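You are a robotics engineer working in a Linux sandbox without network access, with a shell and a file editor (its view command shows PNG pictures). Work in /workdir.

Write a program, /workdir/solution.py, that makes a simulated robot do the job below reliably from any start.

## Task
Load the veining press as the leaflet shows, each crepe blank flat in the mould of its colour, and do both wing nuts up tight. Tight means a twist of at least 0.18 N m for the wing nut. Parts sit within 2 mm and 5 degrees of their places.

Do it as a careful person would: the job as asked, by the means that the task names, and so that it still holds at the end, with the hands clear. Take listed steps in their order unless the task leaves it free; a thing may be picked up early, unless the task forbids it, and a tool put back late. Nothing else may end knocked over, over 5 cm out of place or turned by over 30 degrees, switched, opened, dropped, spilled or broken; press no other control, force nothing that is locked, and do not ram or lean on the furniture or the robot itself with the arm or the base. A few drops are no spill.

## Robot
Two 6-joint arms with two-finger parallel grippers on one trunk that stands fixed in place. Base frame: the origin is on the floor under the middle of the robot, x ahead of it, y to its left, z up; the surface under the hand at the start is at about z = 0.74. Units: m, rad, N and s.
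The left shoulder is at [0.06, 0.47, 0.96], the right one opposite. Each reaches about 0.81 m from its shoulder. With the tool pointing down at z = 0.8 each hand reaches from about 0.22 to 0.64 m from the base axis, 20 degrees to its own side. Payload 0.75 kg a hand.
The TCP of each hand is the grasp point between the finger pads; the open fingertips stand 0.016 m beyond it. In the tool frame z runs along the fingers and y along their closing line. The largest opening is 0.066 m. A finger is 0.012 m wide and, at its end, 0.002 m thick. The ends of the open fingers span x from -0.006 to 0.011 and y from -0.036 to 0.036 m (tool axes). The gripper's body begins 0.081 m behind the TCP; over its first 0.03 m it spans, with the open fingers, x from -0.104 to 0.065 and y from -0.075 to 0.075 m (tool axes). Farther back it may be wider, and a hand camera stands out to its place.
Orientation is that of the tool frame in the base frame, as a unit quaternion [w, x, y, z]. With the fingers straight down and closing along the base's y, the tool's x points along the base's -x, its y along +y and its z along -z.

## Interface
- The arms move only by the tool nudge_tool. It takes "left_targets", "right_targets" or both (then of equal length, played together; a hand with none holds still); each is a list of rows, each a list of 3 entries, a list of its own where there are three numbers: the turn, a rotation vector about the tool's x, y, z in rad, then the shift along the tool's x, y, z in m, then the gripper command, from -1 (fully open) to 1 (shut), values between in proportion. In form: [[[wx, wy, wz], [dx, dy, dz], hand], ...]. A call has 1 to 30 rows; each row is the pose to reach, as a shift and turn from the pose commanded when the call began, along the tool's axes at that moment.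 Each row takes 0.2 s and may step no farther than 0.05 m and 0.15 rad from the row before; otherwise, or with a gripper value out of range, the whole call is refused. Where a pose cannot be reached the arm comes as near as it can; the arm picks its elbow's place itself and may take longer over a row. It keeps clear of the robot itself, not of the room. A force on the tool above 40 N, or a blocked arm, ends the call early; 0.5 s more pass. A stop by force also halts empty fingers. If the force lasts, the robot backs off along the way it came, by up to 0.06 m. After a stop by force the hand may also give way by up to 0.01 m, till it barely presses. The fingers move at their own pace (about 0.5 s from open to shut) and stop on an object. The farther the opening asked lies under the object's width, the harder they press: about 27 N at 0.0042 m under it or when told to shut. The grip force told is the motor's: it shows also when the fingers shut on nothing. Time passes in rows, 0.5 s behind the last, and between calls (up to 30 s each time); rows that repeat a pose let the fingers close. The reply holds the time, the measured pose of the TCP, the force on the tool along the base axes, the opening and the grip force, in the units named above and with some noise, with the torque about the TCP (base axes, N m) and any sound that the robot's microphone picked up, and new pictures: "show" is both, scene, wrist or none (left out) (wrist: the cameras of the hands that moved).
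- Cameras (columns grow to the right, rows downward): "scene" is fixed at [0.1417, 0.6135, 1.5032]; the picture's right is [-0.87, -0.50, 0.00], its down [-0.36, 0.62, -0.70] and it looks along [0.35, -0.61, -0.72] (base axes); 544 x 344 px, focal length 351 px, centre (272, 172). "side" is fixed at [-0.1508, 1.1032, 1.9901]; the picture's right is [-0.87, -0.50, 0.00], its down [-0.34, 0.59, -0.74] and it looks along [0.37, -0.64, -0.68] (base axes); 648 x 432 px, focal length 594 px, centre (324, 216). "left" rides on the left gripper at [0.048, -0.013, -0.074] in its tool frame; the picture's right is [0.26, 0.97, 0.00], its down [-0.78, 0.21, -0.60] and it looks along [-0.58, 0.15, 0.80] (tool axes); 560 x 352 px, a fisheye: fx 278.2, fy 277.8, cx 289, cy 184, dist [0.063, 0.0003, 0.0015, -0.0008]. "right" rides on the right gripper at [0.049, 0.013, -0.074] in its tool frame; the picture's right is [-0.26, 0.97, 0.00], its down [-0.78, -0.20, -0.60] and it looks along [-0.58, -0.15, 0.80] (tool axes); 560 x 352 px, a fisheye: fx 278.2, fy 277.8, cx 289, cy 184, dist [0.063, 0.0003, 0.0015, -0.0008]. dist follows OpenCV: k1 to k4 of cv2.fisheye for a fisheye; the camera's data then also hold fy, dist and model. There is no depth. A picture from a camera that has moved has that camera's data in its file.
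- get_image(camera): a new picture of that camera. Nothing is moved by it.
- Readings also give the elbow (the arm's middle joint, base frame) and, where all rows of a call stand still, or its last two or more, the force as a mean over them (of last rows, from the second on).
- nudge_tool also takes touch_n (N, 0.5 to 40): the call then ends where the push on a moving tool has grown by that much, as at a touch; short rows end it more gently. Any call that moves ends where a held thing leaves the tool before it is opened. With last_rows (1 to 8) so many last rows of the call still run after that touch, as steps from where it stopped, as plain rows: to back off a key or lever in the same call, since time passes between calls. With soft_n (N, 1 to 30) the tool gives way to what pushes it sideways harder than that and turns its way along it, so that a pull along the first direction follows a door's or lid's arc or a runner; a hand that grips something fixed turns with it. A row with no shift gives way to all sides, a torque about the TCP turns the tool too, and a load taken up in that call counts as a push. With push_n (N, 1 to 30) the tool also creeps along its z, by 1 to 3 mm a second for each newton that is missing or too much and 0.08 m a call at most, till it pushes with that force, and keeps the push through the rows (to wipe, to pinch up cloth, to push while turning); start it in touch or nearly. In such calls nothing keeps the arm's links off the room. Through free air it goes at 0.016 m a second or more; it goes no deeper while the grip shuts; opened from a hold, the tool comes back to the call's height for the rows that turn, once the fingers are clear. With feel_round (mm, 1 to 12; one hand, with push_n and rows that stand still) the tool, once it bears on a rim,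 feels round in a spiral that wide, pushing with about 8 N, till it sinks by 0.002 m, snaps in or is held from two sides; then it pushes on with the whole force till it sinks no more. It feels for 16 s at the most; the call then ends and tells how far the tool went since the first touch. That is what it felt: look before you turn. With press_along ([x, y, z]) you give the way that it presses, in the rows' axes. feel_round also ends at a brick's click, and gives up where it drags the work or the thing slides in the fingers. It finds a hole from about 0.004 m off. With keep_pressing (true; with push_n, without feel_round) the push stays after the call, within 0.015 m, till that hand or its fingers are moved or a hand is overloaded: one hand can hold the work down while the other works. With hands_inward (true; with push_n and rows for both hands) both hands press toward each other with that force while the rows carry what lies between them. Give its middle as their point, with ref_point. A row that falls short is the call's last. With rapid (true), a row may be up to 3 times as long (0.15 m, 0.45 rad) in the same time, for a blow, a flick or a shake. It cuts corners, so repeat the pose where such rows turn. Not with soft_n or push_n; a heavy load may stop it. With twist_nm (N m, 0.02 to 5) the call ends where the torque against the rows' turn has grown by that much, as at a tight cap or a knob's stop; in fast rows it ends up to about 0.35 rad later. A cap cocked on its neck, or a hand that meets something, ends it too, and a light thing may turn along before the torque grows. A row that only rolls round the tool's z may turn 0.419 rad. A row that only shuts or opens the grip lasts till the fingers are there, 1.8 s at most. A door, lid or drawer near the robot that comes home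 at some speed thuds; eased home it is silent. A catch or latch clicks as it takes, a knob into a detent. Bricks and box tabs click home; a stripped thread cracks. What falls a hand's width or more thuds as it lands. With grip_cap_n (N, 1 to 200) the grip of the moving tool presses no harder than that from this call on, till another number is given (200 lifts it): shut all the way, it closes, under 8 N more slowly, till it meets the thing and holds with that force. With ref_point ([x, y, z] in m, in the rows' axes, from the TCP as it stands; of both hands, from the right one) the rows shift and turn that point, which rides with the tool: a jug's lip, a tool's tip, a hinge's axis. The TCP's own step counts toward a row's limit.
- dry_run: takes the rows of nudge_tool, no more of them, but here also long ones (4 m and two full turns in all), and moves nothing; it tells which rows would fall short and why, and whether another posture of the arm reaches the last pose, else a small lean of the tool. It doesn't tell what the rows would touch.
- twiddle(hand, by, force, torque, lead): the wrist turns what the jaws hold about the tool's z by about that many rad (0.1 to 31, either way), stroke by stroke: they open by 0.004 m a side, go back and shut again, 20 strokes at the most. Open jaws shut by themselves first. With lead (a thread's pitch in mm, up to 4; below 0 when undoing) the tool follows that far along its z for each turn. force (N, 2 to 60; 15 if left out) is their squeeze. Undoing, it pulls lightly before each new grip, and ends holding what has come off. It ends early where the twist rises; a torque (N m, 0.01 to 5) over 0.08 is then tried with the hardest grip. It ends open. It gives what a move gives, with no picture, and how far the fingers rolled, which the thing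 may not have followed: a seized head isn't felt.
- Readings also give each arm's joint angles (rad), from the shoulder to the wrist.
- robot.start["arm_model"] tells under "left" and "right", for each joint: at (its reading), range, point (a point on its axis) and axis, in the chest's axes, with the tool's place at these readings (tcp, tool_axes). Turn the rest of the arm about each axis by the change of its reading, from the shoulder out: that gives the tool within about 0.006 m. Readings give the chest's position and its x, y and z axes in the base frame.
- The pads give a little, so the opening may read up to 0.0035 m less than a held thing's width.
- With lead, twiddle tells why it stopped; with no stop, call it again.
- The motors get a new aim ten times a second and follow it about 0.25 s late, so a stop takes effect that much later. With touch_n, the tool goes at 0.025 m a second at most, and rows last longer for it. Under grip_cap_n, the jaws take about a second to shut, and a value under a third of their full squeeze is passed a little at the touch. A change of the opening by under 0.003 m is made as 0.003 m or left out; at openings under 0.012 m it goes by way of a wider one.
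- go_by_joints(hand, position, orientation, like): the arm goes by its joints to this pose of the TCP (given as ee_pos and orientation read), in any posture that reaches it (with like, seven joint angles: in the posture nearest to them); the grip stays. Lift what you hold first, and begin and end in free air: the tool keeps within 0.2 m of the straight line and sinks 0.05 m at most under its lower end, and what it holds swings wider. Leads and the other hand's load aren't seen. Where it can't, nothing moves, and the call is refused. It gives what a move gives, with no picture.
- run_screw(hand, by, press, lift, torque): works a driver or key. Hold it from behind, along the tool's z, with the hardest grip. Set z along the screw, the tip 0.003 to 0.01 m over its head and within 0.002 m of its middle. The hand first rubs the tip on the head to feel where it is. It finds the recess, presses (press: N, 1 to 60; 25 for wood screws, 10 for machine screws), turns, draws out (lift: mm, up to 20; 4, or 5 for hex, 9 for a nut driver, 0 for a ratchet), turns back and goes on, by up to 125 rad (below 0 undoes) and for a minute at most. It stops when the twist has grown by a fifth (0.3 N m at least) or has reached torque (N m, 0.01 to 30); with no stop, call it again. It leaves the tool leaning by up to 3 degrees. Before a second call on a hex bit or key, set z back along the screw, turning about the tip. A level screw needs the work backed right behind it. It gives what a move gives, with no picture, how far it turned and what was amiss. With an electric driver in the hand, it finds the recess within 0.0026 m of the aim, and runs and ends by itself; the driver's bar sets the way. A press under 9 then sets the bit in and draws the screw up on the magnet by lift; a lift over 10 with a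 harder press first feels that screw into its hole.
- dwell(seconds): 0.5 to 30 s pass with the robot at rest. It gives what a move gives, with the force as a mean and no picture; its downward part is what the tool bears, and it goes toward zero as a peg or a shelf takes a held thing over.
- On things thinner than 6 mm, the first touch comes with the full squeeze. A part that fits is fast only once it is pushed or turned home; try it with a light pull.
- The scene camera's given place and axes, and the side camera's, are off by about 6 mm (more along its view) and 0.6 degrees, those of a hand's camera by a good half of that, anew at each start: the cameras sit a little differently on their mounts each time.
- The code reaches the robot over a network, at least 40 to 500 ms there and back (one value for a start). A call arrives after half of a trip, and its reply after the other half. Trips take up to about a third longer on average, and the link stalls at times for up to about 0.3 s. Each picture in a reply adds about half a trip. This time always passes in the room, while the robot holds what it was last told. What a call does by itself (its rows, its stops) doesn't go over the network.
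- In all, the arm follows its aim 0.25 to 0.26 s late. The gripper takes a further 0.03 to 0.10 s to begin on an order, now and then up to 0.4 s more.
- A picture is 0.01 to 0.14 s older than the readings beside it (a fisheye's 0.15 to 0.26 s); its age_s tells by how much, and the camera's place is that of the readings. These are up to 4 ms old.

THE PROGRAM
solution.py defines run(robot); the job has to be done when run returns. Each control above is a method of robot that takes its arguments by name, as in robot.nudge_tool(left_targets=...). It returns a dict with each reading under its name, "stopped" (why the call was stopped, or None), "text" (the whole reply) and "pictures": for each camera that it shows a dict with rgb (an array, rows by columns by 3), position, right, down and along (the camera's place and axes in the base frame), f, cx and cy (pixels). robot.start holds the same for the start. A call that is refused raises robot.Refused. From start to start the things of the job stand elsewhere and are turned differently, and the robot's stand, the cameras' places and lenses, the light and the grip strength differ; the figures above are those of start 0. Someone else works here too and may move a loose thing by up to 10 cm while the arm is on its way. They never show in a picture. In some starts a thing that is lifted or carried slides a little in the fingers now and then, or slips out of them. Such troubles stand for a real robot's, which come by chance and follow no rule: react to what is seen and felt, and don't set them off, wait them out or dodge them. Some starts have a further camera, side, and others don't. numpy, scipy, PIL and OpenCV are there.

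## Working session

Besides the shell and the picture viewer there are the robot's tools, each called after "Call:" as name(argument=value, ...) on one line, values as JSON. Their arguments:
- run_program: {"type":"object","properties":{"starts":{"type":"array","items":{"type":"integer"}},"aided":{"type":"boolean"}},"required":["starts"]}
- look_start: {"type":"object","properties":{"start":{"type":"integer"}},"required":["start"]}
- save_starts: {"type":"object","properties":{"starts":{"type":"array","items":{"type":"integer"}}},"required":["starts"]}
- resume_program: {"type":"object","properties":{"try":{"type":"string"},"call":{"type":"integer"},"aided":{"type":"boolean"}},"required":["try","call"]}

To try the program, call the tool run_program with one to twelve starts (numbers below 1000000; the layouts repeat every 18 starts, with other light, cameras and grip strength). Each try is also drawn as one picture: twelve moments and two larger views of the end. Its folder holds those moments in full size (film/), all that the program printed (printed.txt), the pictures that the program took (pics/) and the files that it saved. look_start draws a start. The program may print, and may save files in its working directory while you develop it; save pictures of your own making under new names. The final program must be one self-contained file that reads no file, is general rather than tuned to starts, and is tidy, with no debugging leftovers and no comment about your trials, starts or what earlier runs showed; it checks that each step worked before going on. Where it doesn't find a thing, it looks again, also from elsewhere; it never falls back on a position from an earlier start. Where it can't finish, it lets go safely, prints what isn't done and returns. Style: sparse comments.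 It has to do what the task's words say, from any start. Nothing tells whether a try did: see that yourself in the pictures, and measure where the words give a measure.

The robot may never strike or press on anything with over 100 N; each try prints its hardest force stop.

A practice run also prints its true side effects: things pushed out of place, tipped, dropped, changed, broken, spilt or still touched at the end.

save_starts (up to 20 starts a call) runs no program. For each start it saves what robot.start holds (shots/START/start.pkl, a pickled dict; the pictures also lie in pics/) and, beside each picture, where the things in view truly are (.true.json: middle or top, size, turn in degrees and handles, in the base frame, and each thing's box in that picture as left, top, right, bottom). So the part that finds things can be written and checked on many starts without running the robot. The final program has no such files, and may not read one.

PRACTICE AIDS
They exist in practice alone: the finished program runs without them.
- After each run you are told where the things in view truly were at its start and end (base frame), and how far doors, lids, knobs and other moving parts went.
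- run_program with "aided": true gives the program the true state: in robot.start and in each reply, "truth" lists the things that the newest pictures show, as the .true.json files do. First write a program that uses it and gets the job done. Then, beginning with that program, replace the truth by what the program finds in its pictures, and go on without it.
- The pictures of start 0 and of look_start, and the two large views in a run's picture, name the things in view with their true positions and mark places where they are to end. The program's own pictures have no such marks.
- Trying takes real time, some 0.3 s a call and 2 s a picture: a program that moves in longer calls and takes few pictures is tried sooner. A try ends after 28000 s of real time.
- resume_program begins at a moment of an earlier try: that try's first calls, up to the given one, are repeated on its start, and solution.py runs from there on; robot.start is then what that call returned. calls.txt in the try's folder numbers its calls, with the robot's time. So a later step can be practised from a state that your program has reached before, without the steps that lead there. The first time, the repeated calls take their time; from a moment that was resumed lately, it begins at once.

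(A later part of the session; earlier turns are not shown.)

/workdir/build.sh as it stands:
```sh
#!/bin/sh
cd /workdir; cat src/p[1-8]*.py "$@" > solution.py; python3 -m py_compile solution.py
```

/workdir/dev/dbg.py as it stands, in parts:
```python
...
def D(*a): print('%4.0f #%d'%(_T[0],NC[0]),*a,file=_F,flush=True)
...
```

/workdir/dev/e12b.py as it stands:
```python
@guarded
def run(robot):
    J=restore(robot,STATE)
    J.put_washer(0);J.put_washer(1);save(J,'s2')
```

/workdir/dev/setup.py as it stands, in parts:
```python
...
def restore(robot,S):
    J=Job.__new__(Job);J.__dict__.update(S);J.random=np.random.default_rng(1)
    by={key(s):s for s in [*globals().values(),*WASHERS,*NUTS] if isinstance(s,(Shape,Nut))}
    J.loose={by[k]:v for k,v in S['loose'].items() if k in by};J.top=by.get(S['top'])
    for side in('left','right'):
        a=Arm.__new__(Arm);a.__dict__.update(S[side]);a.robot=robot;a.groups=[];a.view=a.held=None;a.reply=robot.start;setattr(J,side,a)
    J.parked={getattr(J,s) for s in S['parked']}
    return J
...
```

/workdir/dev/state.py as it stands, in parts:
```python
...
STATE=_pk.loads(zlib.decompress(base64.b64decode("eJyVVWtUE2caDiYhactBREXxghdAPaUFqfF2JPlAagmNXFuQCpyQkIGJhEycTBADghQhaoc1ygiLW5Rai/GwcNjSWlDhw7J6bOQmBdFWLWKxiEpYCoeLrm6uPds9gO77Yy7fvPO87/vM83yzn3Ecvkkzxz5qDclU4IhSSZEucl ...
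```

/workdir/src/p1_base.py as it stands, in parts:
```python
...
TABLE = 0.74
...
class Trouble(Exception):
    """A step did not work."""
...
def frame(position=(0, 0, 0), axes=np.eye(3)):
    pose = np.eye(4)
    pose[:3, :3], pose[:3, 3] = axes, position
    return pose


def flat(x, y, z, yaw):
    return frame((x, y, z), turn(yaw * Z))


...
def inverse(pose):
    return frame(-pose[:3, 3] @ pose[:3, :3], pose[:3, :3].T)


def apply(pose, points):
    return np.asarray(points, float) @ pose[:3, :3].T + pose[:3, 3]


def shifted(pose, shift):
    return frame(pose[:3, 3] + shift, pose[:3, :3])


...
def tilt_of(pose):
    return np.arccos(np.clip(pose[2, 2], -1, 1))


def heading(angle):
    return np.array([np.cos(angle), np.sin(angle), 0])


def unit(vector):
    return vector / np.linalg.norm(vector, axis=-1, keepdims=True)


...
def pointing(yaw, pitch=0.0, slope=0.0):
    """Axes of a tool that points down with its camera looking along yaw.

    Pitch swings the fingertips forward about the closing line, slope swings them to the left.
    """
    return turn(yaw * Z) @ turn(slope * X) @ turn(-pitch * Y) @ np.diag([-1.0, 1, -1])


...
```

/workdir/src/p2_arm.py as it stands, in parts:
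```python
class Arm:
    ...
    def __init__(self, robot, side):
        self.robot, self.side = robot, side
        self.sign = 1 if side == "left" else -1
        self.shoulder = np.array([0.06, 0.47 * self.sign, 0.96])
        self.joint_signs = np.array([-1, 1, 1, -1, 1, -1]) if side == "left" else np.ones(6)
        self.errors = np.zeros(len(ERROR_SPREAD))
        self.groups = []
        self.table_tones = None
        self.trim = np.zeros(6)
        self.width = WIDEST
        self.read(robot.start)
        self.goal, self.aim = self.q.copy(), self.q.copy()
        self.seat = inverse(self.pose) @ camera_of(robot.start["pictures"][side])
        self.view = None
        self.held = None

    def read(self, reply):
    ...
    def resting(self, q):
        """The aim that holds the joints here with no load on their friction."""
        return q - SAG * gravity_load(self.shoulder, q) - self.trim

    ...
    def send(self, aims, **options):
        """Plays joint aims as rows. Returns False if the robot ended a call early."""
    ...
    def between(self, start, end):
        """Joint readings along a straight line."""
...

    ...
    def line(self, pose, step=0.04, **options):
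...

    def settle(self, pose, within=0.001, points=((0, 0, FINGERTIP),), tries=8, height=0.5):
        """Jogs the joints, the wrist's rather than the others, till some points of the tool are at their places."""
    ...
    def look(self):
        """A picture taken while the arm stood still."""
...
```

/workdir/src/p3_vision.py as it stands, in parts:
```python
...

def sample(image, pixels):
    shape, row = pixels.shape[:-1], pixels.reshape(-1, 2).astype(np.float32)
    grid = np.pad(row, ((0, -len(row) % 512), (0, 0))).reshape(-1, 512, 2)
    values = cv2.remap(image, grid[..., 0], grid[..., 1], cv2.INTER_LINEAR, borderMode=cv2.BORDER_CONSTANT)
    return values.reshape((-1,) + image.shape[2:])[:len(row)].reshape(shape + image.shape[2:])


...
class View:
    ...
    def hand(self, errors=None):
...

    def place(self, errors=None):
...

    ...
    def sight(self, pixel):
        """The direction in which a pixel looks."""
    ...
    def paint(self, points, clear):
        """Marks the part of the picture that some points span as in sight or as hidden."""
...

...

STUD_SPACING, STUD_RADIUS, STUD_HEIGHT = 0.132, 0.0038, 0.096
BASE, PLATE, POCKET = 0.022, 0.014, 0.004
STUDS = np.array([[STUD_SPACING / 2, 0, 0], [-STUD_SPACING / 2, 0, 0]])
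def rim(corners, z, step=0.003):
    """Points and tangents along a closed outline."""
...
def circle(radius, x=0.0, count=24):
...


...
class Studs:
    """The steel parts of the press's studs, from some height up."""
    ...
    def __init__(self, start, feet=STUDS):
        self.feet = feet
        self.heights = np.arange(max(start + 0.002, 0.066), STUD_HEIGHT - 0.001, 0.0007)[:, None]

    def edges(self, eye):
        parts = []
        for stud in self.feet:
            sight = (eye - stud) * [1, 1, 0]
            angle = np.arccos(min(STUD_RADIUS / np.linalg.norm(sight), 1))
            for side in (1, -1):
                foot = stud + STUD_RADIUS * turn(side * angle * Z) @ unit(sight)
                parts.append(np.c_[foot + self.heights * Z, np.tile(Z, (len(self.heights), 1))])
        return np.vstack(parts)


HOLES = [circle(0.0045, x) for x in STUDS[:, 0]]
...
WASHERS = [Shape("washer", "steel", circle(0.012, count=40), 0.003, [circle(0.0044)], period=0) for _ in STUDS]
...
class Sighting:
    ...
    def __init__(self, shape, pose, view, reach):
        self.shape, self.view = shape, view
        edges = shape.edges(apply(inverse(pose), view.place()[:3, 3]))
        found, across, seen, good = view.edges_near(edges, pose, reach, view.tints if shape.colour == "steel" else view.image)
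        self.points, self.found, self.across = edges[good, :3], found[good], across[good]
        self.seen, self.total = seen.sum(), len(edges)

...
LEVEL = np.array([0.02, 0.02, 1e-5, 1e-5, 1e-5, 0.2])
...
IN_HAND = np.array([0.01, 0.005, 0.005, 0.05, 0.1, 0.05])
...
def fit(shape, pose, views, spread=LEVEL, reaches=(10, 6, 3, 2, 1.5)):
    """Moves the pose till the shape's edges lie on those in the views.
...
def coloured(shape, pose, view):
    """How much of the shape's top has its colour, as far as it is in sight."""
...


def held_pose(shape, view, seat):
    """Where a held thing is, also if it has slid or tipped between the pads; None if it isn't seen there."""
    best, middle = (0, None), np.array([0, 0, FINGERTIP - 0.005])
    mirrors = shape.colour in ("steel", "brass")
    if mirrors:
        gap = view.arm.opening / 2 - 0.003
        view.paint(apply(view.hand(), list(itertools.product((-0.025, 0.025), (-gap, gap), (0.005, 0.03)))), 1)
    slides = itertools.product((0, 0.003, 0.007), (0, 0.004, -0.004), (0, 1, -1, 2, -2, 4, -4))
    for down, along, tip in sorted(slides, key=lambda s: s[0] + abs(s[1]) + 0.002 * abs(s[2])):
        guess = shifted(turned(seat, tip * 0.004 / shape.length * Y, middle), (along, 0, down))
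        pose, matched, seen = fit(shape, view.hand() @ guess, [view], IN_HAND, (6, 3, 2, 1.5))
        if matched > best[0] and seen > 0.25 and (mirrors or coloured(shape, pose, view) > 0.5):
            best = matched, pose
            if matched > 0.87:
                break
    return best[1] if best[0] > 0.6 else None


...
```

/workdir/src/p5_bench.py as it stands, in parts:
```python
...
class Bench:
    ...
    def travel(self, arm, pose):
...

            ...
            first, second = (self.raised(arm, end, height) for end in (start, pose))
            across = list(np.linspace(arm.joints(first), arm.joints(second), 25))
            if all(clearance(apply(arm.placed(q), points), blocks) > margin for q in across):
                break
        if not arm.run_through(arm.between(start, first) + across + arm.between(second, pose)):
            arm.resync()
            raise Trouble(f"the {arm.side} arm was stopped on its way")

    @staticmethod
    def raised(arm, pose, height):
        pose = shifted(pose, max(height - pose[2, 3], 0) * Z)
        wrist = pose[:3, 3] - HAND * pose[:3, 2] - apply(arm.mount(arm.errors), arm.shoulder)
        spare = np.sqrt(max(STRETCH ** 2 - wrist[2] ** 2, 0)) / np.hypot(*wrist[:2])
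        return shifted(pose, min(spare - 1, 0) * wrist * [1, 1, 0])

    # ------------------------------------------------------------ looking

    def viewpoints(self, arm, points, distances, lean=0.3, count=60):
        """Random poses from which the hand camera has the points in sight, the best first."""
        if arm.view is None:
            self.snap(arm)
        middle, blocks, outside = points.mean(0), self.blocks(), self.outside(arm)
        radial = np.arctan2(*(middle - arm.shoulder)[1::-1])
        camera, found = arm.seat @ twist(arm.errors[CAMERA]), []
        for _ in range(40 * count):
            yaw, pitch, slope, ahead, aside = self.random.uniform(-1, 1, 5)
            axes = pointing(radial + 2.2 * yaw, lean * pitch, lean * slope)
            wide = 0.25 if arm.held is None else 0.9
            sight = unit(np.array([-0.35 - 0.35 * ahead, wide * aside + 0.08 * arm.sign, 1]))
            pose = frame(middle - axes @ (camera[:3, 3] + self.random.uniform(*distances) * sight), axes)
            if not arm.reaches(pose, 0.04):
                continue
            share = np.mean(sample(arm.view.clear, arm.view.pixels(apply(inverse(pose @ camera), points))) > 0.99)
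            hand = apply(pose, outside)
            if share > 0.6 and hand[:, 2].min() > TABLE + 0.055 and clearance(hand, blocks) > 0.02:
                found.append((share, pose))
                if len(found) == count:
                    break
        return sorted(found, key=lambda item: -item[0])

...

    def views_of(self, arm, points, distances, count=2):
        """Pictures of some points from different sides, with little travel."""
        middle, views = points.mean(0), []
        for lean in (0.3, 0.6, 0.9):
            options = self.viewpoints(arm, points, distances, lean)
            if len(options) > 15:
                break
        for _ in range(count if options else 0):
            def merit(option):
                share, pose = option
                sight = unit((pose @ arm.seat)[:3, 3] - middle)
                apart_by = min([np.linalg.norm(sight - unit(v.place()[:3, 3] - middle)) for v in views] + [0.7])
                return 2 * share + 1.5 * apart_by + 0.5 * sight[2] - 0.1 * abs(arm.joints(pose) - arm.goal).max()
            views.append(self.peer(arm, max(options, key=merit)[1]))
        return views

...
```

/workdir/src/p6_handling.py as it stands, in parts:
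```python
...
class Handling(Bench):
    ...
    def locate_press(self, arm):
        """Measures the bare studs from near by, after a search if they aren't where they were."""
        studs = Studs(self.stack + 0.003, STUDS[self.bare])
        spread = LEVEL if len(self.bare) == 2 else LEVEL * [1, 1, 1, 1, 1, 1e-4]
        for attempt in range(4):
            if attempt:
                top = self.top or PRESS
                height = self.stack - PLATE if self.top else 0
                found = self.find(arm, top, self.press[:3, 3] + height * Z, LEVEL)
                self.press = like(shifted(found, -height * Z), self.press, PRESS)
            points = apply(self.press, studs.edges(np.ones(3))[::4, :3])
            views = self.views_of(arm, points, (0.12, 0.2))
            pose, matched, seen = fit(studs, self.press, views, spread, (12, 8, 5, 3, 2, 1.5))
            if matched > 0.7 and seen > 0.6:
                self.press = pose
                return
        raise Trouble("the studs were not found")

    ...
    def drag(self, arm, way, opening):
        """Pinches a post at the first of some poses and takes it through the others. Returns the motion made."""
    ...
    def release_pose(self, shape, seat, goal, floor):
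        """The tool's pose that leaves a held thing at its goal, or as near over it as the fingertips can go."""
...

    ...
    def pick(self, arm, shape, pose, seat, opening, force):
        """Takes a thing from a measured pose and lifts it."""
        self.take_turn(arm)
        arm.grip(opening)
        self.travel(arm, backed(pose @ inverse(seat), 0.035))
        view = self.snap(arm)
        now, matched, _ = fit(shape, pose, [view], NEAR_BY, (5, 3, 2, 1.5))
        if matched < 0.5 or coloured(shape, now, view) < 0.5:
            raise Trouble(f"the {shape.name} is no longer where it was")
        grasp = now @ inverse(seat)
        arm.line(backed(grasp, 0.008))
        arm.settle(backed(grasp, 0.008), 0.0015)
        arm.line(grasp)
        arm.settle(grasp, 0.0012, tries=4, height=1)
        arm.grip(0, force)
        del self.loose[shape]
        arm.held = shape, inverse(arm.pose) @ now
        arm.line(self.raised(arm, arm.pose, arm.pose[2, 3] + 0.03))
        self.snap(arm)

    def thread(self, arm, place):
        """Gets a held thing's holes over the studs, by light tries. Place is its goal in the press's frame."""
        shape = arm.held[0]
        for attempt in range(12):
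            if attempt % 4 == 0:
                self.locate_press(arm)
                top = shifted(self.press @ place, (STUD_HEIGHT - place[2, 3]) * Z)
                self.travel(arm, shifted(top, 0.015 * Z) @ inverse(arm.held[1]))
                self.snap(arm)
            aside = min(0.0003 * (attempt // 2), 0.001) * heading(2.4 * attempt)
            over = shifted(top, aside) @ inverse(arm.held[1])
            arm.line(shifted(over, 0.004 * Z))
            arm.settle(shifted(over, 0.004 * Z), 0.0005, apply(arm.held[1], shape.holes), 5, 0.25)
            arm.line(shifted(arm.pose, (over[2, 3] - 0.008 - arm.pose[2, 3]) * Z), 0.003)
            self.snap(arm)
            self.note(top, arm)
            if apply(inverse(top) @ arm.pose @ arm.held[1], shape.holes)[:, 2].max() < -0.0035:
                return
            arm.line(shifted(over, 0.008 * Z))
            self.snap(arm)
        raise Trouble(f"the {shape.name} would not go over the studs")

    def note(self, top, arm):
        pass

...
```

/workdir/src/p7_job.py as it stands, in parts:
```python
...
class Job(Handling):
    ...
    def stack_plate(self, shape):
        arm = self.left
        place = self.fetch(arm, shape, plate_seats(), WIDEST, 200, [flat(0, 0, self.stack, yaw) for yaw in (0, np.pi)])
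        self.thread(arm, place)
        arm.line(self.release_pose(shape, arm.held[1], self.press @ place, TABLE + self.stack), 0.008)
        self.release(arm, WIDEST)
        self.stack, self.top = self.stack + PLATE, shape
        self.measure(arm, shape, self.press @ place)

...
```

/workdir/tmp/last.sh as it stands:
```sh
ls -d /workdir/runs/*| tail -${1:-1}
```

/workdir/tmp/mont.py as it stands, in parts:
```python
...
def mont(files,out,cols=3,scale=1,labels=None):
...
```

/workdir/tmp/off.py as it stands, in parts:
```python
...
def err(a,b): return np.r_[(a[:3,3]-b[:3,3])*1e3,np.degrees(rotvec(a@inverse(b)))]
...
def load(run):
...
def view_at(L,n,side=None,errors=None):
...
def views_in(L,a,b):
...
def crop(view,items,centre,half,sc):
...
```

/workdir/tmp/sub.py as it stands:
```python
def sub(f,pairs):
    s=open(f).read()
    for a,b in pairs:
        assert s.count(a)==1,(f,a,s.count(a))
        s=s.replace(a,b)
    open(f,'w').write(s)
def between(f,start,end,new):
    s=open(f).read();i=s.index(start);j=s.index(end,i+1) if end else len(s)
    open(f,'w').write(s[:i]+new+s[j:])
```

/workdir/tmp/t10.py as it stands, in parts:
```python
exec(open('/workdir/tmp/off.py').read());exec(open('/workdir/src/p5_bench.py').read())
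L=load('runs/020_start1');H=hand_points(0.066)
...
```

View /workdir/tmp/m2.png

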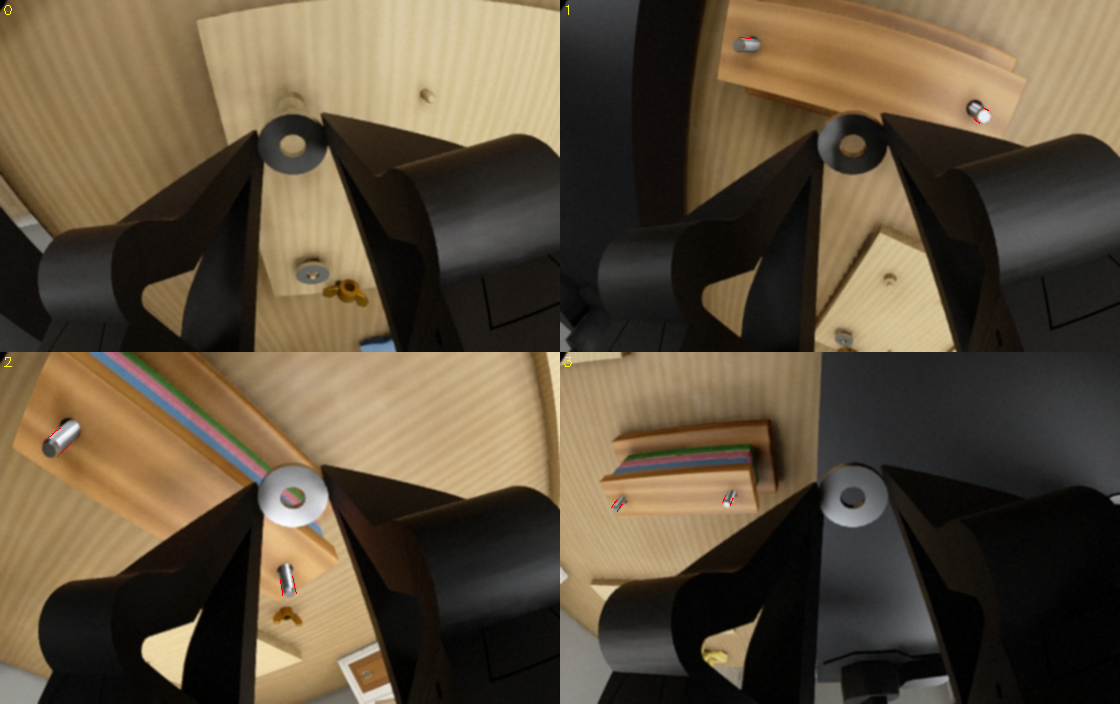

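```bash
cd /workdir && cat > tmp/ed.py <<'E'
exec(open('tmp/sub.py').read())
sub('src/p3_vision.py',[('''                parts.append(np.c_[foot + self.heights * Z, np.tile(Z, (len(self.heights), 1))])
''','''                parts.append(np.c_[foot + self.heights * Z, np.tile(Z, (len(self.heights), 1))])
            top = rim(circle(STUD_RADIUS, stud[0], 32), STUD_HEIGHT)
            parts.append(top[(top[:, :3] - stud) @ sight < 0])
'''),
('view.tints if shape.colour == "steel" else view.image','view.tints if isinstance(shape, Studs) else view.image')])
between('src/p5_bench.py','    @staticmethod\n    def snap','    def views_of','''    @staticmethod
    def snap(arm, closely=False):
        """Takes a picture, and from it how a held thing sits in the fingers."""
        view = arm.look()
        if arm.held is not None:
            shape, seat = arm.held
            pose = held_pose(shape, view, seat) if arm.opening > arm.pinched - 0.004 else None
            if pose is not None:
                arm.held = shape, inverse(view.hand()) @ pose
            elif closely or arm.opening < arm.pinched - 0.004:
                raise Trouble(f"the {shape.name} is not in the fingers as it was")
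            view.paint(apply(view.hand() @ arm.held[1], shape.hull), 0)
        return view

''')
sub('src/p6_handling.py',[('''        arm.held = shape, inverse(arm.pose) @ now
''','''        arm.held, arm.pinched = (shape, inverse(arm.pose) @ now), np.ptp(apply(seat, shape.hull)[:, 1])
'''),
('''+ 0.03))
        self.snap(arm)''','''+ 0.03))
        self.snap(arm, True)'''),
('''inverse(arm.held[1]))
                self.snap(arm)''','''inverse(arm.held[1]))
                self.snap(arm, True)'''),
('''0.003)
            self.snap(arm)''','''0.003)
            self.snap(arm, True)'''),
('''0.008 * Z))
            self.snap(arm)''','''0.008 * Z))
            self.snap(arm, True)'''),
('matched > 0.7 and seen > 0.6','matched > 0.6 and seen > 0.6')])
sub('src/p2_arm.py',[('        self.held = None\n','        self.held, self.pinched = None, 0.0\n')])
sub('src/p3_vision.py',[('''        self.view = None''','''XX''')][:0])
E
python3 tmp/ed.py; cat > tmp/t23.py <<'E'
exec(open('/workdir/tmp/off.py').read())
L=load('last')
p=flat(.3281,.0072,.74,np.radians(2.7))
for vs in ([view_at(L,21)],[view_at(L,23)],[view_at(L,21),view_at(L,23)],[view_at(L,25)]):
    q,m,s=fit(Studs(0.081),p,vs,LEVEL,(12,8,5,3,2,1.5));print(err(q,p),m,s)
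seat=inverse(frame([0,0,0.0135],pointing(0)))
for n in (19,21,23,25):
    v=view_at(L,n);v.arm.opening=0.024;q=held_pose(WASHERS[0],v,seat);print(n,err(inverse(v.hand())@q,seat),fit(WASHERS[0],q,[v],IN_HAND,(1.5,))[1:])
E
python3 tmp/t23.py
```

```text
[-0.96  0.63  0.   -0.   -0.   -0.08] 0.4807692307692308 1.0
[ 0.84  0.86  0.    0.    0.   -0.93] 0.7211538461538461 1.0
[ 0.63  0.47 -0.    0.   -0.   -0.49] 0.5096153846153846 1.0
[-1.33 -0.62 -0.   -0.    0.    0.21] 0.9807692307692307 1.0
19 [ 0.08 -1.02  0.81 -1.66  0.28  0.01] (np.float64(0.9473684210526315), np.float64(0.890625))
21 [ 0.29 -1.01  0.53 -0.61  1.24  0.01] (np.float64(0.9298245614035088), np.float64(0.890625))
23 [ 0.35 -0.94  0.21 -1.2   0.12  0.  ] (np.float64(0.9454545454545454), np.float64(0.859375))
25 [ 0.38 -0.97  0.23 -0.43  0.1  -0.  ] (np.float64(0.9464285714285714), np.float64(0.875))
```

```bash
cd /workdir && cat > tmp/t23.py <<'E'
exec(open('/workdir/tmp/off.py').read())
L=load('last')
p=flat(.3281,.0072,.74,np.radians(2.7));ims=[]
for n in (21,23):
    v=view_at(L,n)
    for k in (0,1):
        S=Studs(0.081,STUDS[[k]])
        q,m,s=fit(S,p,[v],LEVEL*[1,1,1,1,1,1e-4],(12,8,5,3,2,1.5));print(n,k,err(q,p),m,s,np.linalg.norm(v.place()[:3,3]-apply(p,STUDS[k]+0.09*Z)),unit(v.place()[:3,3]-apply(p,STUDS[k]+0.09*Z)))
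        ims.append(crop(v,[(S,q)],apply(p,STUDS[k]+0.09*Z),28,6))
mont(ims,'tmp/m1.png',4)
E
python3 tmp/t23.py
```

```text
21 0 [-0.98  0.55  0.   -0.   -0.    0.  ] 0.5769230769230769 1.0 0.14933913386434683 [-0.31  0.06  0.95]
21 1 [ 1.45  0.64  0.   -0.    0.   -0.  ] 0.7307692307692307 1.0 0.16675095448566823 [0.52 0.09 0.85]
23 0 [-1.71  1.44 -0.   -0.    0.    0.  ] 0.8653846153846154 1.0 0.15961212501500252 [-0.68  0.43  0.59]
23 1 [ 0.8   1.96  0.    0.    0.   -0.  ] 0.8846153846153846 1.0 0.12282742136709077 [0.19 0.61 0.77]
```

View /workdir/tmp/m1.png

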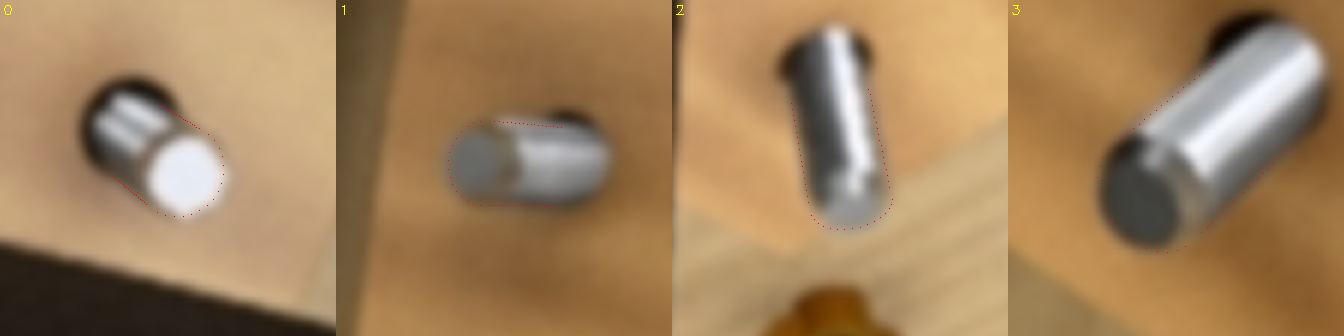

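```bash
cd /workdir && cat > tmp/ed.py <<'E'
exec(open('tmp/sub.py').read())
sub('src/p3_vision.py',[('''            top = rim(circle(STUD_RADIUS, stud[0], 32), STUD_HEIGHT)
            parts.append(top[(top[:, :3] - stud) @ sight < 0])
''','''            top = rim(circle(STUD_TIP, stud[0], 32), STUD_HEIGHT)
            parts.append(top[unit(top[:, :2] - stud[:2]) @ unit(sight[:2]) < -0.4])
'''),
('STUD_HEIGHT - 0.001, 0.0007)','STUD_HEIGHT - 0.003, 0.0007)'),
('STUD_SPACING, STUD_RADIUS, STUD_HEIGHT = 0.132, 0.0038, 0.096','STUD_SPACING, STUD_RADIUS, STUD_TIP, STUD_HEIGHT = 0.132, 0.0038, 0.003, 0.096')])
E
python3 tmp/ed.py; cat > tmp/t23.py <<'E'
exec(open('/workdir/tmp/off.py').read())
L=load('last');L2=load('runs/028_start1')
p=flat(.3281,.0072,.74,np.radians(2.7));pl=flat(.3262,.0097,.74,np.radians(2.1))
sets=[([view_at(L,n) for n in (21,23)],p,0.081)]+[(views_in(L2,a,b),P,h+.003) for a,b,P,h in((35,38,pl,.022),(71,74,p,.036),(108,111,pl,.036),(146,149,p,.05),(189,193,pl,.05),(229,233,pl,.064))]
for STUD_RADIUS,STUD_TIP in ((.0038,.0026),(.0038,.003),(.0038,.0033),(.004,.003),(.0036,.003)):
    print(STUD_RADIUS,STUD_TIP)
    o=[]
    for vs,P,h in sets:
        r=[fit(Studs(h),P,w,LEVEL,(8,5,3,2,1.5)) for w in (vs[:1],vs[-1:],vs)]
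        o.append('%.1f %.2f %s'%(np.linalg.norm(err(r[0][0],r[1][0])[:2]),r[2][1],err(r[2][0],P)[[0,1,5]].round(1)))
    print(' | '.join(o))
E
python3 tmp/t23.py
```

```text
0.0038 0.0026
0.2 0.73 [ 0.2  0.3 -0.1] | 1.5 0.80 [-0.  -0.2  0. ] | 0.9 0.87 [-0.  0. -0.] | 1.3 0.78 [ 0.  -0.2  0.2] | 0.3 0.87 [0.5 0.1 0.2] | 0.9 0.85 [ 0.1  0.3 -0.1] | 1.5 0.79 [-0.   0.2  0.1]
0.0038 0.003
0.4 0.67 [ 0.4  0.5 -0.3] | 0.8 0.84 [-0.  -0.2  0. ] | 0.8 0.88 [ 0.  0. -0.] | 0.8 0.82 [ 0.1 -0.1  0.1] | 0.5 0.91 [0.3 0.1 0.2] | 0.5 0.92 [0.1 0.2 0. ] | 0.8 0.83 [-0.   0.2  0.1]
0.0038 0.0033
0.9 0.64 [ 0.5  0.5 -0.4] | 0.7 0.83 [-0.  -0.2  0. ] | 1.0 0.84 [-0. -0. -0.] | 0.5 0.84 [ 0.1 -0.2  0.1] | 0.7 0.89 [0.4 0.1 0.2] | 0.5 0.93 [0.1 0.1 0. ] | 0.4 0.85 [-0.   0.2  0.1]
0.004 0.003
0.4 0.77 [ 0.4  0.5 -0.1] | 0.7 0.82 [-0.1 -0.2 -0.2] | 0.3 0.93 [0.2 0.  0.1] | 0.9 0.92 [-0.  -0.1 -0. ] | 0.2 0.81 [ 0.2 -0.   0.2] | 0.5 0.82 [ 0.1  0.1 -0.1] | 0.8 0.78 [-0.1  0.3 -0.1]
0.0036 0.003
0.5 0.62 [ 0.1  0.6 -0.3] | 0.7 0.79 [ 0.2 -0.2  0.1] | 0.3 0.80 [ 0.1  0.1 -0.1] | 0.5 0.70 [ 0.1 -0.1  0. ] | 1.8 0.84 [0.1 0.2 0.2] | 0.6 0.77 [0.3 0.  0. ] | 0.6 0.81 [0.1 0.2 0.1]
```

```bash
cd /workdir && sed -i 's/= 0.132, 0.0038, 0.003, 0.096/= 0.132, 0.0039, 0.0031, 0.096/' src/p3_vision.py && sed -i "s/S\[side\]);a.robot/S[side]);a.pinched=0;a.robot/" dev/setup.py && ./build.sh dev/dbg.py dev/setup.py dev/state.py dev/e12b.py
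```

```text
(no output)
```

Call:
resume_program(try="028_start1", call=409)

```text
start 1: the program ran to its end; ended at 947 s after 49 calls; force stops 0; side effects: none; picture: runs/031_start1/film.png
truly, at the start (base frame, m): veining press base middle [0.534, 0.103, 0.788], turned -11.0 degrees; leaf mould middle [0.564, 0.377, 0.773], turned -86.0 degrees; wired leaf blank middle [0.682, -0.205, 0.767], turned -90.0 degrees; petal mould middle [0.412, 0.366, 0.773], turned -86.0 degrees; wired petal blank middle [0.617, -0.205, 0.767], turned -90.0 degrees; cover mould middle [0.64, 0.383, 0.773], turned -86.0 degrees; pressure plate middle [0.488, 0.371, 0.773], turned -86.0 degrees; thick washer middle [0.481, -0.145, 0.767], turned -90.0 degrees; thick washer middle [0.482, -0.265, 0.767], turned -90.0 degrees; wing nut middle [0.532, -0.089, 0.75], turned 25.0 degrees; wing nut middle [0.51, -0.302, 0.766], turned -11.0 degrees; blank board middle [0.582, -0.205, 0.755], turned -90.0 degrees; blue linen napkin middle [0.527, -0.51, 0.76], its own corners [[0.515, -0.512, 0.741], [0.455, -0.566, 0.741], [0.544, -0.542, 0.787], [0.643, -0.487, 0.741]], 16% lying open
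truly, at the end (base frame, m): veining press base middle [0.327, 0.003, 0.788], turned 1.0 degrees; leaf mould middle [0.327, 0.003, 0.769], turned -179.0 degrees; petal mould middle [0.327, 0.004, 0.783], turned -179.0 degrees; cover mould middle [0.327, 0.004, 0.797], turned -179.0 degrees; pressure plate middle [0.327, 0.003, 0.811], turned -179.0 degrees; thick washer middle [0.36, -0.067, 0.741], turned -13.0 degrees; thick washer middle [0.399, -0.294, 0.767], turned -96.0 degrees; wing nut middle [0.532, -0.089, 0.75], turned 25.0 degrees; wing nut middle [0.42, -0.334, 0.766], turned -18.0 degrees; blank board middle [0.504, -0.245, 0.755], turned -96.0 degrees; blue linen napkin middle [0.527, -0.51, 0.76], its own corners [[0.515, -0.512, 0.741], [0.455, -0.566, 0.741], [0.544, -0.542, 0.787], [0.643, -0.487, 0.741]], 16% lying open; mould board middle [0.526, 0.374, 0.753], turned -86.0 degrees; yellow t-shirt middle [0.568, 0.668, 0.775], its own corners (two of the hem, then the upper outer ends) [[0.628, 0.693, 0.741], [0.577, 0.646, 0.741], [0.464, 0.68, 0.742], [0.544, 0.708, 0.741]], the middle of its top edge [0.552, 0.689, 0.817], 17% lying open
```

```bash
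cd /workdir && cat $(sh tmp/last.sh)/dbg.txt | cut -c1-200
```

```text
 870 #7 measure right washer -> (413.3 -173.5 765.8 yaw -92.9 tilt 0.9)
 870 #7 choose_seat right washer -> pos [ 0.   0.  13.5] toolz [ 0.  0. -1.] tooly [0. 1. 0.]
 888 #20    held washer m 1.00 moved [ 0.53 -0.38 -0.21  1.69  0.91 -0.01]
 888 #20 pick right washer -> None
 896 #24    held washer m 1.00 moved [-0.15 -0.    0.11 -0.93 -1.49 -0.05]
 896 #24    fit studs 2 (328.3 7.5 740.0 yaw 2.4 tilt 0.0) m 0.69 s 1.00 moved [ 2.1  -2.37 -0.   -0.   -0.    0.21]
 907 #31    held washer m 0.89 moved [ -0.76   0.    -0.69   0.1  -28.64  -0.37]
 907 #31    at [ 0.69  0.51 -3.68] open 23.2
 931 #42 measure right washer -> None
 940 #46 measure right washer -> (401.2 -292.7 766.4 yaw -97.4 tilt 1.0)
 940 #46 choose_seat right washer -> pos [ 0.   0.  13.5] toolz [ 0.  0. -1.] tooly [0. 1. 0.]
 947 #49 pick right washer TROUBLE the washer is no longer where it was
 947 #49 Traceback (most recent call last):
  File "solution.py", line 1371, in run
    try: f(robot)
         ~^^^^^^^
  File "solution.py", line 1421, in run
    J.put_washer(0);J.put_washer(1);save(J,'s2')
                    ~~~~~~~~~~~~^^^
  File "solution.py", line 1335, in put_washer
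    place = self.fetch(arm, WASHER, washer_seats(), 0.04, 12, places)
  File "solution.py", line 1299, in fetch
    self.pick(arm, shape, pose, seat, opening, force)
    ~~~~~~~~~^^^^^^^^^^^^^^^^^^^^^^^^^^^^^^^^^^^^^^^^
  File "solution.py", line 1364, in g
    try: r=f(self,*a,**k)
           ~^^^^^^^^^^^^^
  File "solution.py", line 1188, in pick
    raise Trouble(f"the {shape.name} is no longer where it was")
<run_path>.Trouble: the washer is no longer where it was

 947 #49 cpu 2
```

```bash
cd /workdir && cat > tmp/ed.py <<'E'
exec(open('tmp/sub.py').read())
between('src/p6_handling.py','    def thread','    def note','''    def thread(self, arm, place, sink):
        """Gets a held thing's holes so far over the studs, by light tries. Place is its goal in the press's frame."""
        shape = arm.held[0]
        for attempt in range(9):
            if attempt % 3 == 0:
                self.locate_press(arm)
                top = shifted(self.press @ place, (STUD_HEIGHT - place[2, 3]) * Z)
                self.travel(arm, shifted(top, 0.012 * Z) @ inverse(arm.held[1]))
                self.snap(arm, True)
            aside = min(0.0003 * (attempt // 2), 0.001) * heading(2.4 * attempt)
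            over = shifted(top, aside) @ inverse(arm.held[1])
            arm.line(shifted(over, 0.003 * Z))
            arm.settle(shifted(over, 0.003 * Z), 0.0004, apply(arm.held[1], shape.holes), 6, 0.25)
            self.note(top, arm)
            arm.line(shifted(arm.pose, (over[2, 3] - sink - arm.pose[2, 3]) * Z), 0.003)
            self.snap(arm, True)
            self.note(top, arm)
            now = inverse(top) @ arm.pose @ arm.held[1]
            if apply(now, shape.holes)[:, 2].max() < -0.45 * sink and tilt_of(now) < 0.16:
                return
            arm.line(shifted(arm.pose, (sink + 0.008) * Z))
            self.snap(arm, True)
        raise Trouble(f"the {shape.name} would not go over the studs")

''')
sub('src/p6_handling.py',[('matched < 0.5 or coloured(shape, now, view) < 0.5','matched < 0.5 or (shape.colour not in SHINY and coloured(shape, now, view) < 0.5)')])
sub('src/p3_vision.py',[('''    mirrors = shape.colour in ("steel", "brass")
    if mirrors:''','''    if shape.colour in SHINY:'''),('(mirrors or coloured','(shape.colour in SHINY or coloured'),
('''

def sample(''','''SHINY = ("steel", "brass")


def sample(''')])
sub('src/p7_job.py',[('''        self.thread(arm, place)
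        arm.line(self.release_pose(shape''','''        self.thread(arm, place, 0.008)
        arm.line(self.release_pose(shape'''),('''        self.thread(arm, place)
        arm.line(self.release_pose(WASHER, arm.held[1], self.press @ place, TABLE + self.stack), 0.004)
''','''        self.thread(arm, place, 0.003)
''')])
E
python3 tmp/ed.py;./build.sh dev/dbg.py dev/setup.py dev/state.py dev/e12b.py
```

```text
(no output)
```

Call:
resume_program(try="028_start1", call=409)

```text
start 1: the program ran to its end; ended at 931 s after 51 calls; force stops 0; side effects: press washer is still touched; picture: runs/032_start1/film.png
truly, at the start (base frame, m): veining press base middle [0.534, 0.103, 0.788], turned -11.0 degrees; leaf mould middle [0.564, 0.377, 0.773], turned -86.0 degrees; wired leaf blank middle [0.682, -0.205, 0.767], turned -90.0 degrees; petal mould middle [0.412, 0.366, 0.773], turned -86.0 degrees; wired petal blank middle [0.617, -0.205, 0.767], turned -90.0 degrees; cover mould middle [0.64, 0.383, 0.773], turned -86.0 degrees; pressure plate middle [0.488, 0.371, 0.773], turned -86.0 degrees; thick washer middle [0.481, -0.145, 0.767], turned -90.0 degrees; thick washer middle [0.482, -0.265, 0.767], turned -90.0 degrees; wing nut middle [0.532, -0.089, 0.75], turned 25.0 degrees; wing nut middle [0.51, -0.302, 0.766], turned -11.0 degrees; blank board middle [0.582, -0.205, 0.755], turned -90.0 degrees; blue linen napkin middle [0.527, -0.51, 0.76], its own corners [[0.515, -0.512, 0.741], [0.455, -0.566, 0.741], [0.544, -0.542, 0.787], [0.643, -0.487, 0.741]], 16% lying open
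truly, at the end (base frame, m): veining press base middle [0.327, 0.006, 0.788], turned 2.0 degrees; leaf mould middle [0.327, 0.007, 0.769], turned -177.0 degrees; petal mould middle [0.327, 0.007, 0.783], turned -178.0 degrees; cover mould middle [0.327, 0.007, 0.797], turned -178.0 degrees; pressure plate middle [0.327, 0.007, 0.811], turned -178.0 degrees; thick washer middle [0.31, -0.11, 0.818], turned 53.0 degrees; thick washer middle [0.399, -0.294, 0.767], turned -96.0 degrees; wing nut middle [0.532, -0.089, 0.75], turned 25.0 degrees; wing nut middle [0.42, -0.334, 0.766], turned -18.0 degrees; blank board middle [0.504, -0.245, 0.755], turned -96.0 degrees; mould board middle [0.526, 0.374, 0.753], turned -86.0 degrees; yellow t-shirt middle [0.568, 0.668, 0.775], its own corners (two of the hem, then the upper outer ends) [[0.628, 0.693, 0.741], [0.577, 0.646, 0.741], [0.464, 0.68, 0.742], [0.544, 0.708, 0.741]], the middle of its top edge [0.552, 0.689, 0.817], 17% lying open
```

```bash
cd /workdir && cat $(sh tmp/last.sh)/dbg.txt | cut -c1-200
```

```text
 870 #7 measure right washer -> (413.3 -173.6 766.4 yaw -95.7 tilt 0.7)
 870 #7 choose_seat right washer -> pos [ 0.   0.  13.5] toolz [ 0.  0. -1.] tooly [0. 1. 0.]
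 885 #17    held washer m 0.94 moved [-0.13 -0.24 -0.16 -1.57  0.98  0.02]
 885 #17 pick right washer -> None
 895 #23    fit studs 2 (328.3 7.8 740.0 yaw 2.4 tilt 0.0) m 0.76 s 1.00 moved [ 2.17 -2.12 -0.   -0.   -0.    0.25]
 907 #32    at [-0.95 -0.28  2.89] open 23.4
 910 #34    at [0.58 0.05 1.89] open 23.4
 915 #39    at [-0.21 -0.26  3.67] open 23.4
 919 #42    held washer m 0.87 moved [ -0.76   0.02  -0.39   0.55 -21.71   0.34]
 919 #42    at [ 0.62 -0.35 -1.31] open 23.4
 921 #44    held washer m 0.95 moved [-0.13 -0.03 -0.05 -0.76 -2.55 -0.28]
 931 #50 Traceback (most recent call last):
  File "solution.py", line 1372, in run
    try: f(robot)
         ~^^^^^^^
  File "solution.py", line 1422, in run
    J.put_washer(0);J.put_washer(1);save(J,'s2')
    ~~~~~~~~~~~~^^^
  File "solution.py", line 1338, in put_washer
    self.thread(arm, place, 0.003)
    ~~~~~~~~~~~^^^^^^^^^^^^^^^^^^^
  File "solution.py", line 1212, in thread
    arm.settle(shifted(over, 0.003 * Z), 0.0004, apply(arm.held[1], shape.holes), 6, 0.25)
    ~~~~~~~~~~^^^^^^^^^^^^^^^^^^^^^^^^^^^^^^^^^^^^^^^^^^^^^^^^^^^^^^^^^^^^^^^^^^^^^^^^^^^^
  File "solution.py", line 302, in settle
    if not self.send([self.resting(goal) + gain * way * self.drag(goal), self.resting(goal)]):
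           ~~~~~~~~~^^^^^^^^^^^^^^^^^^^^^^^^^^^^^^^^^^^^^^^^^^^^^^^^^^^^^^^^^^^^^^^^^^^^^^^^^
  File "solution.py", line 241, in send
    if not self.call([(rotvec(m), m[:3, 3]) for m in moves], part[-1], **options):
           ~~~~~~~~~^^^^^^^^^^^^^^^^^^^^^^^^^^^^^^^^^^^^^^^^^^^^^^^^^^^^^^^^^^^^^
  File "solution.py", line 248, in call
    self.read(self.robot.nudge_tool(**{self.side + "_targets": rows}, **options))
              ~~~~~~~~~~~~~~~~~~~~~^^^^^^^^^^^^^^^^^^^^^^^^^^^^^^^^^^^^^^^^^^^^^
           ~~~~~~~~~~~~^^
Refused: row 1 steps farther than a row can; nothing moved

 931 #50 cpu 1
```

```bash
cd /workdir && cat > dev/e21.py <<'E'
@guarded
def run(robot):
    J=restore(robot,STATE);A=J.right
    for x in (0.394,0.26):
        P=frame([x,0.0,0.90],pointing(0.3));J.travel(A,P);A.settle(P,0.0005)
        for j in (1,2,4,0,3):
            q0=A.q.copy();a0=A.resting(q0);A.send([a0]);q0=A.q.copy();o=[]
            for s in list(range(2,21,2))+list(range(18,-21,-3)):
                a=a0.copy();a[j]+=s*1e-3;A.send([a]);o.append('%d:%.1f'%(s,(A.q-q0)[j]*1e3))
            D(x,j,'drag %.1f'%(A.drag(q0)[j]*1e3),' '.join(o),'others',(A.q-q0)*1e3)
            A.goal=A.q.copy();A.line(P)
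E
./build.sh dev/dbg.py dev/setup.py dev/state.py dev/e21.py
```

```text
(no output)
```

Call:
resume_program(try="028_start1", call=409)

```text
start 1: the program ran to its end; ended at 1094 s after 262 calls; force stops 0; side effects: none; picture: runs/033_start1/film.png
truly, at the start (base frame, m): veining press base middle [0.534, 0.103, 0.788], turned -11.0 degrees; leaf mould middle [0.564, 0.377, 0.773], turned -86.0 degrees; wired leaf blank middle [0.682, -0.205, 0.767], turned -90.0 degrees; petal mould middle [0.412, 0.366, 0.773], turned -86.0 degrees; wired petal blank middle [0.617, -0.205, 0.767], turned -90.0 degrees; cover mould middle [0.64, 0.383, 0.773], turned -86.0 degrees; pressure plate middle [0.488, 0.371, 0.773], turned -86.0 degrees; thick washer middle [0.481, -0.145, 0.767], turned -90.0 degrees; thick washer middle [0.482, -0.265, 0.767], turned -90.0 degrees; wing nut middle [0.532, -0.089, 0.75], turned 25.0 degrees; wing nut middle [0.51, -0.302, 0.766], turned -11.0 degrees; blank board middle [0.582, -0.205, 0.755], turned -90.0 degrees; blue linen napkin middle [0.527, -0.51, 0.76], its own corners [[0.515, -0.512, 0.741], [0.455, -0.566, 0.741], [0.544, -0.542, 0.787], [0.643, -0.487, 0.741]], 16% lying open
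truly, at the end (base frame, m): veining press base middle [0.327, 0.006, 0.788], turned 2.0 degrees; leaf mould middle [0.327, 0.007, 0.769], turned -177.0 degrees; petal mould middle [0.327, 0.007, 0.783], turned -178.0 degrees; cover mould middle [0.327, 0.007, 0.797], turned -178.0 degrees; pressure plate middle [0.327, 0.007, 0.811], turned -178.0 degrees; thick washer middle [0.411, -0.175, 0.767], turned -96.0 degrees; thick washer middle [0.399, -0.294, 0.767], turned -96.0 degrees; wing nut middle [0.532, -0.089, 0.75], turned 25.0 degrees; wing nut middle [0.42, -0.334, 0.766], turned -18.0 degrees; mould board middle [0.526, 0.374, 0.753], turned -86.0 degrees; blank board middle [0.504, -0.245, 0.755], turned -96.0 degrees; yellow t-shirt middle [0.568, 0.668, 0.775], its own corners (two of the hem, then the upper outer ends) [[0.628, 0.693, 0.741], [0.577, 0.646, 0.741], [0.464, 0.68, 0.742], [0.544, 0.708, 0.741]], the middle of its top edge [0.552, 0.689, 0.817], 17% lying open
```

```bash
cd /workdir && cat $(sh tmp/last.sh)/dbg.txt | cut -c1-300
```

```text
 886 #27 0.394 1 drag 15.3 2:-0.3 4:-0.0 6:-0.0 8:-0.4 10:-0.5 12:-0.8 14:-0.7 16:-1.0 18:1.1 20:2.7 18:2.7 15:2.7 12:2.6 9:3.0 6:2.5 3:2.8 0:2.3 -3:1.8 -6:2.2 -9:1.6 -12:-7.3 -15:-10.3 -18:-10.6 others [  0.16 -10.59  15.83  -1.65  -6.6   -0.56]
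 908 #52 0.394 2 drag 7.5 2:8.9 4:9.3 6:12.5 8:12.5 10:12.3 12:12.1 14:12.7 16:17.6 18:17.6 20:20.3 18:21.3 15:21.2 12:18.1 9:8.7 6:0.9 3:-9.4 0:2.5 -3:-3.0 -6:-13.7 -9:-25.5 -12:-25.0 -15:-33.9 -18:-32.0 others [ -0.41  -3.88 -32.04   1.71   9.09  -0.26]
 929 #77 0.394 4 drag 5.1 2:0.3 4:-8.3 6:9.1 8:8.8 10:2.2 12:1.6 14:17.8 16:17.7 18:17.6 20:14.6 18:19.5 15:20.2 12:22.5 9:18.3 6:18.0 3:-5.0 0:-6.4 -3:0.5 -6:9.1 -9:-0.7 -12:6.1 -15:-18.6 -18:-18.3 others [  0.34  -1.94   0.4   -0.29 -18.28   0.15]
 951 #102 0.394 0 drag 5.5 2:0.0 4:0.0 6:0.2 8:3.1 10:5.0 12:6.9 14:7.5 16:8.5 18:9.9 20:12.3 18:12.5 15:12.4 12:12.4 9:12.4 6:10.1 3:6.1 0:3.5 -3:-1.4 -6:-5.2 -9:-5.2 -12:-9.1 -15:-14.8 -18:-14.8 others [-14.84  -4.72   9.1    0.16  -4.76  -4.18]
 973 #127 0.394 3 drag 4.6 2:0.4 4:1.5 6:2.0 8:2.0 10:2.0 12:2.0 14:12.2 16:12.5 18:12.2 20:14.4 18:15.1 15:15.1 12:10.4 9:10.4 6:10.4 3:1.1 0:0.4 -3:-0.1 -6:-5.4 -9:-5.4 -12:-13.6 -15:-14.1 -18:-13.7 others [ -0.28  -3.6    2.3  -13.69   3.79  -0.22]
1006 #161 0.26 1 drag 13.4 2:-0.4 4:-0.8 6:-0.6 8:-0.4 10:0.1 12:0.2 14:0.2 16:0.4 18:0.6 20:0.9 18:3.6 15:3.8 12:3.4 9:3.2 6:3.4 3:3.3 0:3.0 -3:2.8 -6:2.6 -9:2.5 -12:-3.9 -15:-3.3 -18:-13.1 others [ -0.55 -13.1    8.57  -1.61  -2.76  -0.05]
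1027 #186 0.26 2 drag 7.3 2:1.6 4:10.8 6:11.0 8:11.1 10:13.4 12:13.2 14:13.3 16:13.8 18:20.3 20:26.0 18:26.4 15:24.4 12:20.3 9:17.4 6:11.7 3:8.8 0:5.4 -3:4.5 -6:1.5 -9:-3.9 -12:-6.4 -15:-6.8 -18:-17.1 others [ -0.4   -3.51 -17.12  -0.38  10.66  -0.18]
1049 #211 0.26 4 drag 5.1 2:0.1 4:-1.1 6:-0.6 8:-0.1 10:-0.1 12:-0.0 14:18.2 16:19.9 18:17.6 20:14.3 18:13.0 15:13.8 12:5.4 9:3.4 6:4.0 3:2.3 0:-4.9 -3:-3.1 -6:-8.4 -9:-9.8 -12:-9.7 -15:-20.1 -18:-26.8 others [ -0.59  -3.76  11.87   0.15 -26.8   -0.09]
1071 #236 0.26 0 drag 5.5 2:-0.1 4:0.0 6:0.0 8:0.0 10:0.9 12:3.3 14:6.6 16:9.2 18:10.2 20:13.3 18:13.5 15:13.5 12:13.5 9:13.4 6:10.8 3:7.7 0:-0.2 -3:-1.9 -6:-3.0 -9:-7.3 -12:-11.2 -15:-12.4 -18:-15.6 others [-15.63  -5.04  10.22  -0.05  -7.74  -5.22]
1092 #261 0.26 3 drag 4.7 2:-0.1 4:-0.0 6:5.7 8:5.9 10:5.8 12:5.8 14:12.5 16:13.3 18:13.3 20:19.2 18:19.7 15:19.7 12:16.1 9:16.0 6:6.5 3:6.5 0:6.0 -3:-0.9 -6:-3.3 -9:-4.9 -12:-4.9 -15:-14.1 -18:-14.7 others [ -1.25  -4.56   4.66 -14.66   1.4   -3.83]
1094 #262 cpu 1
```

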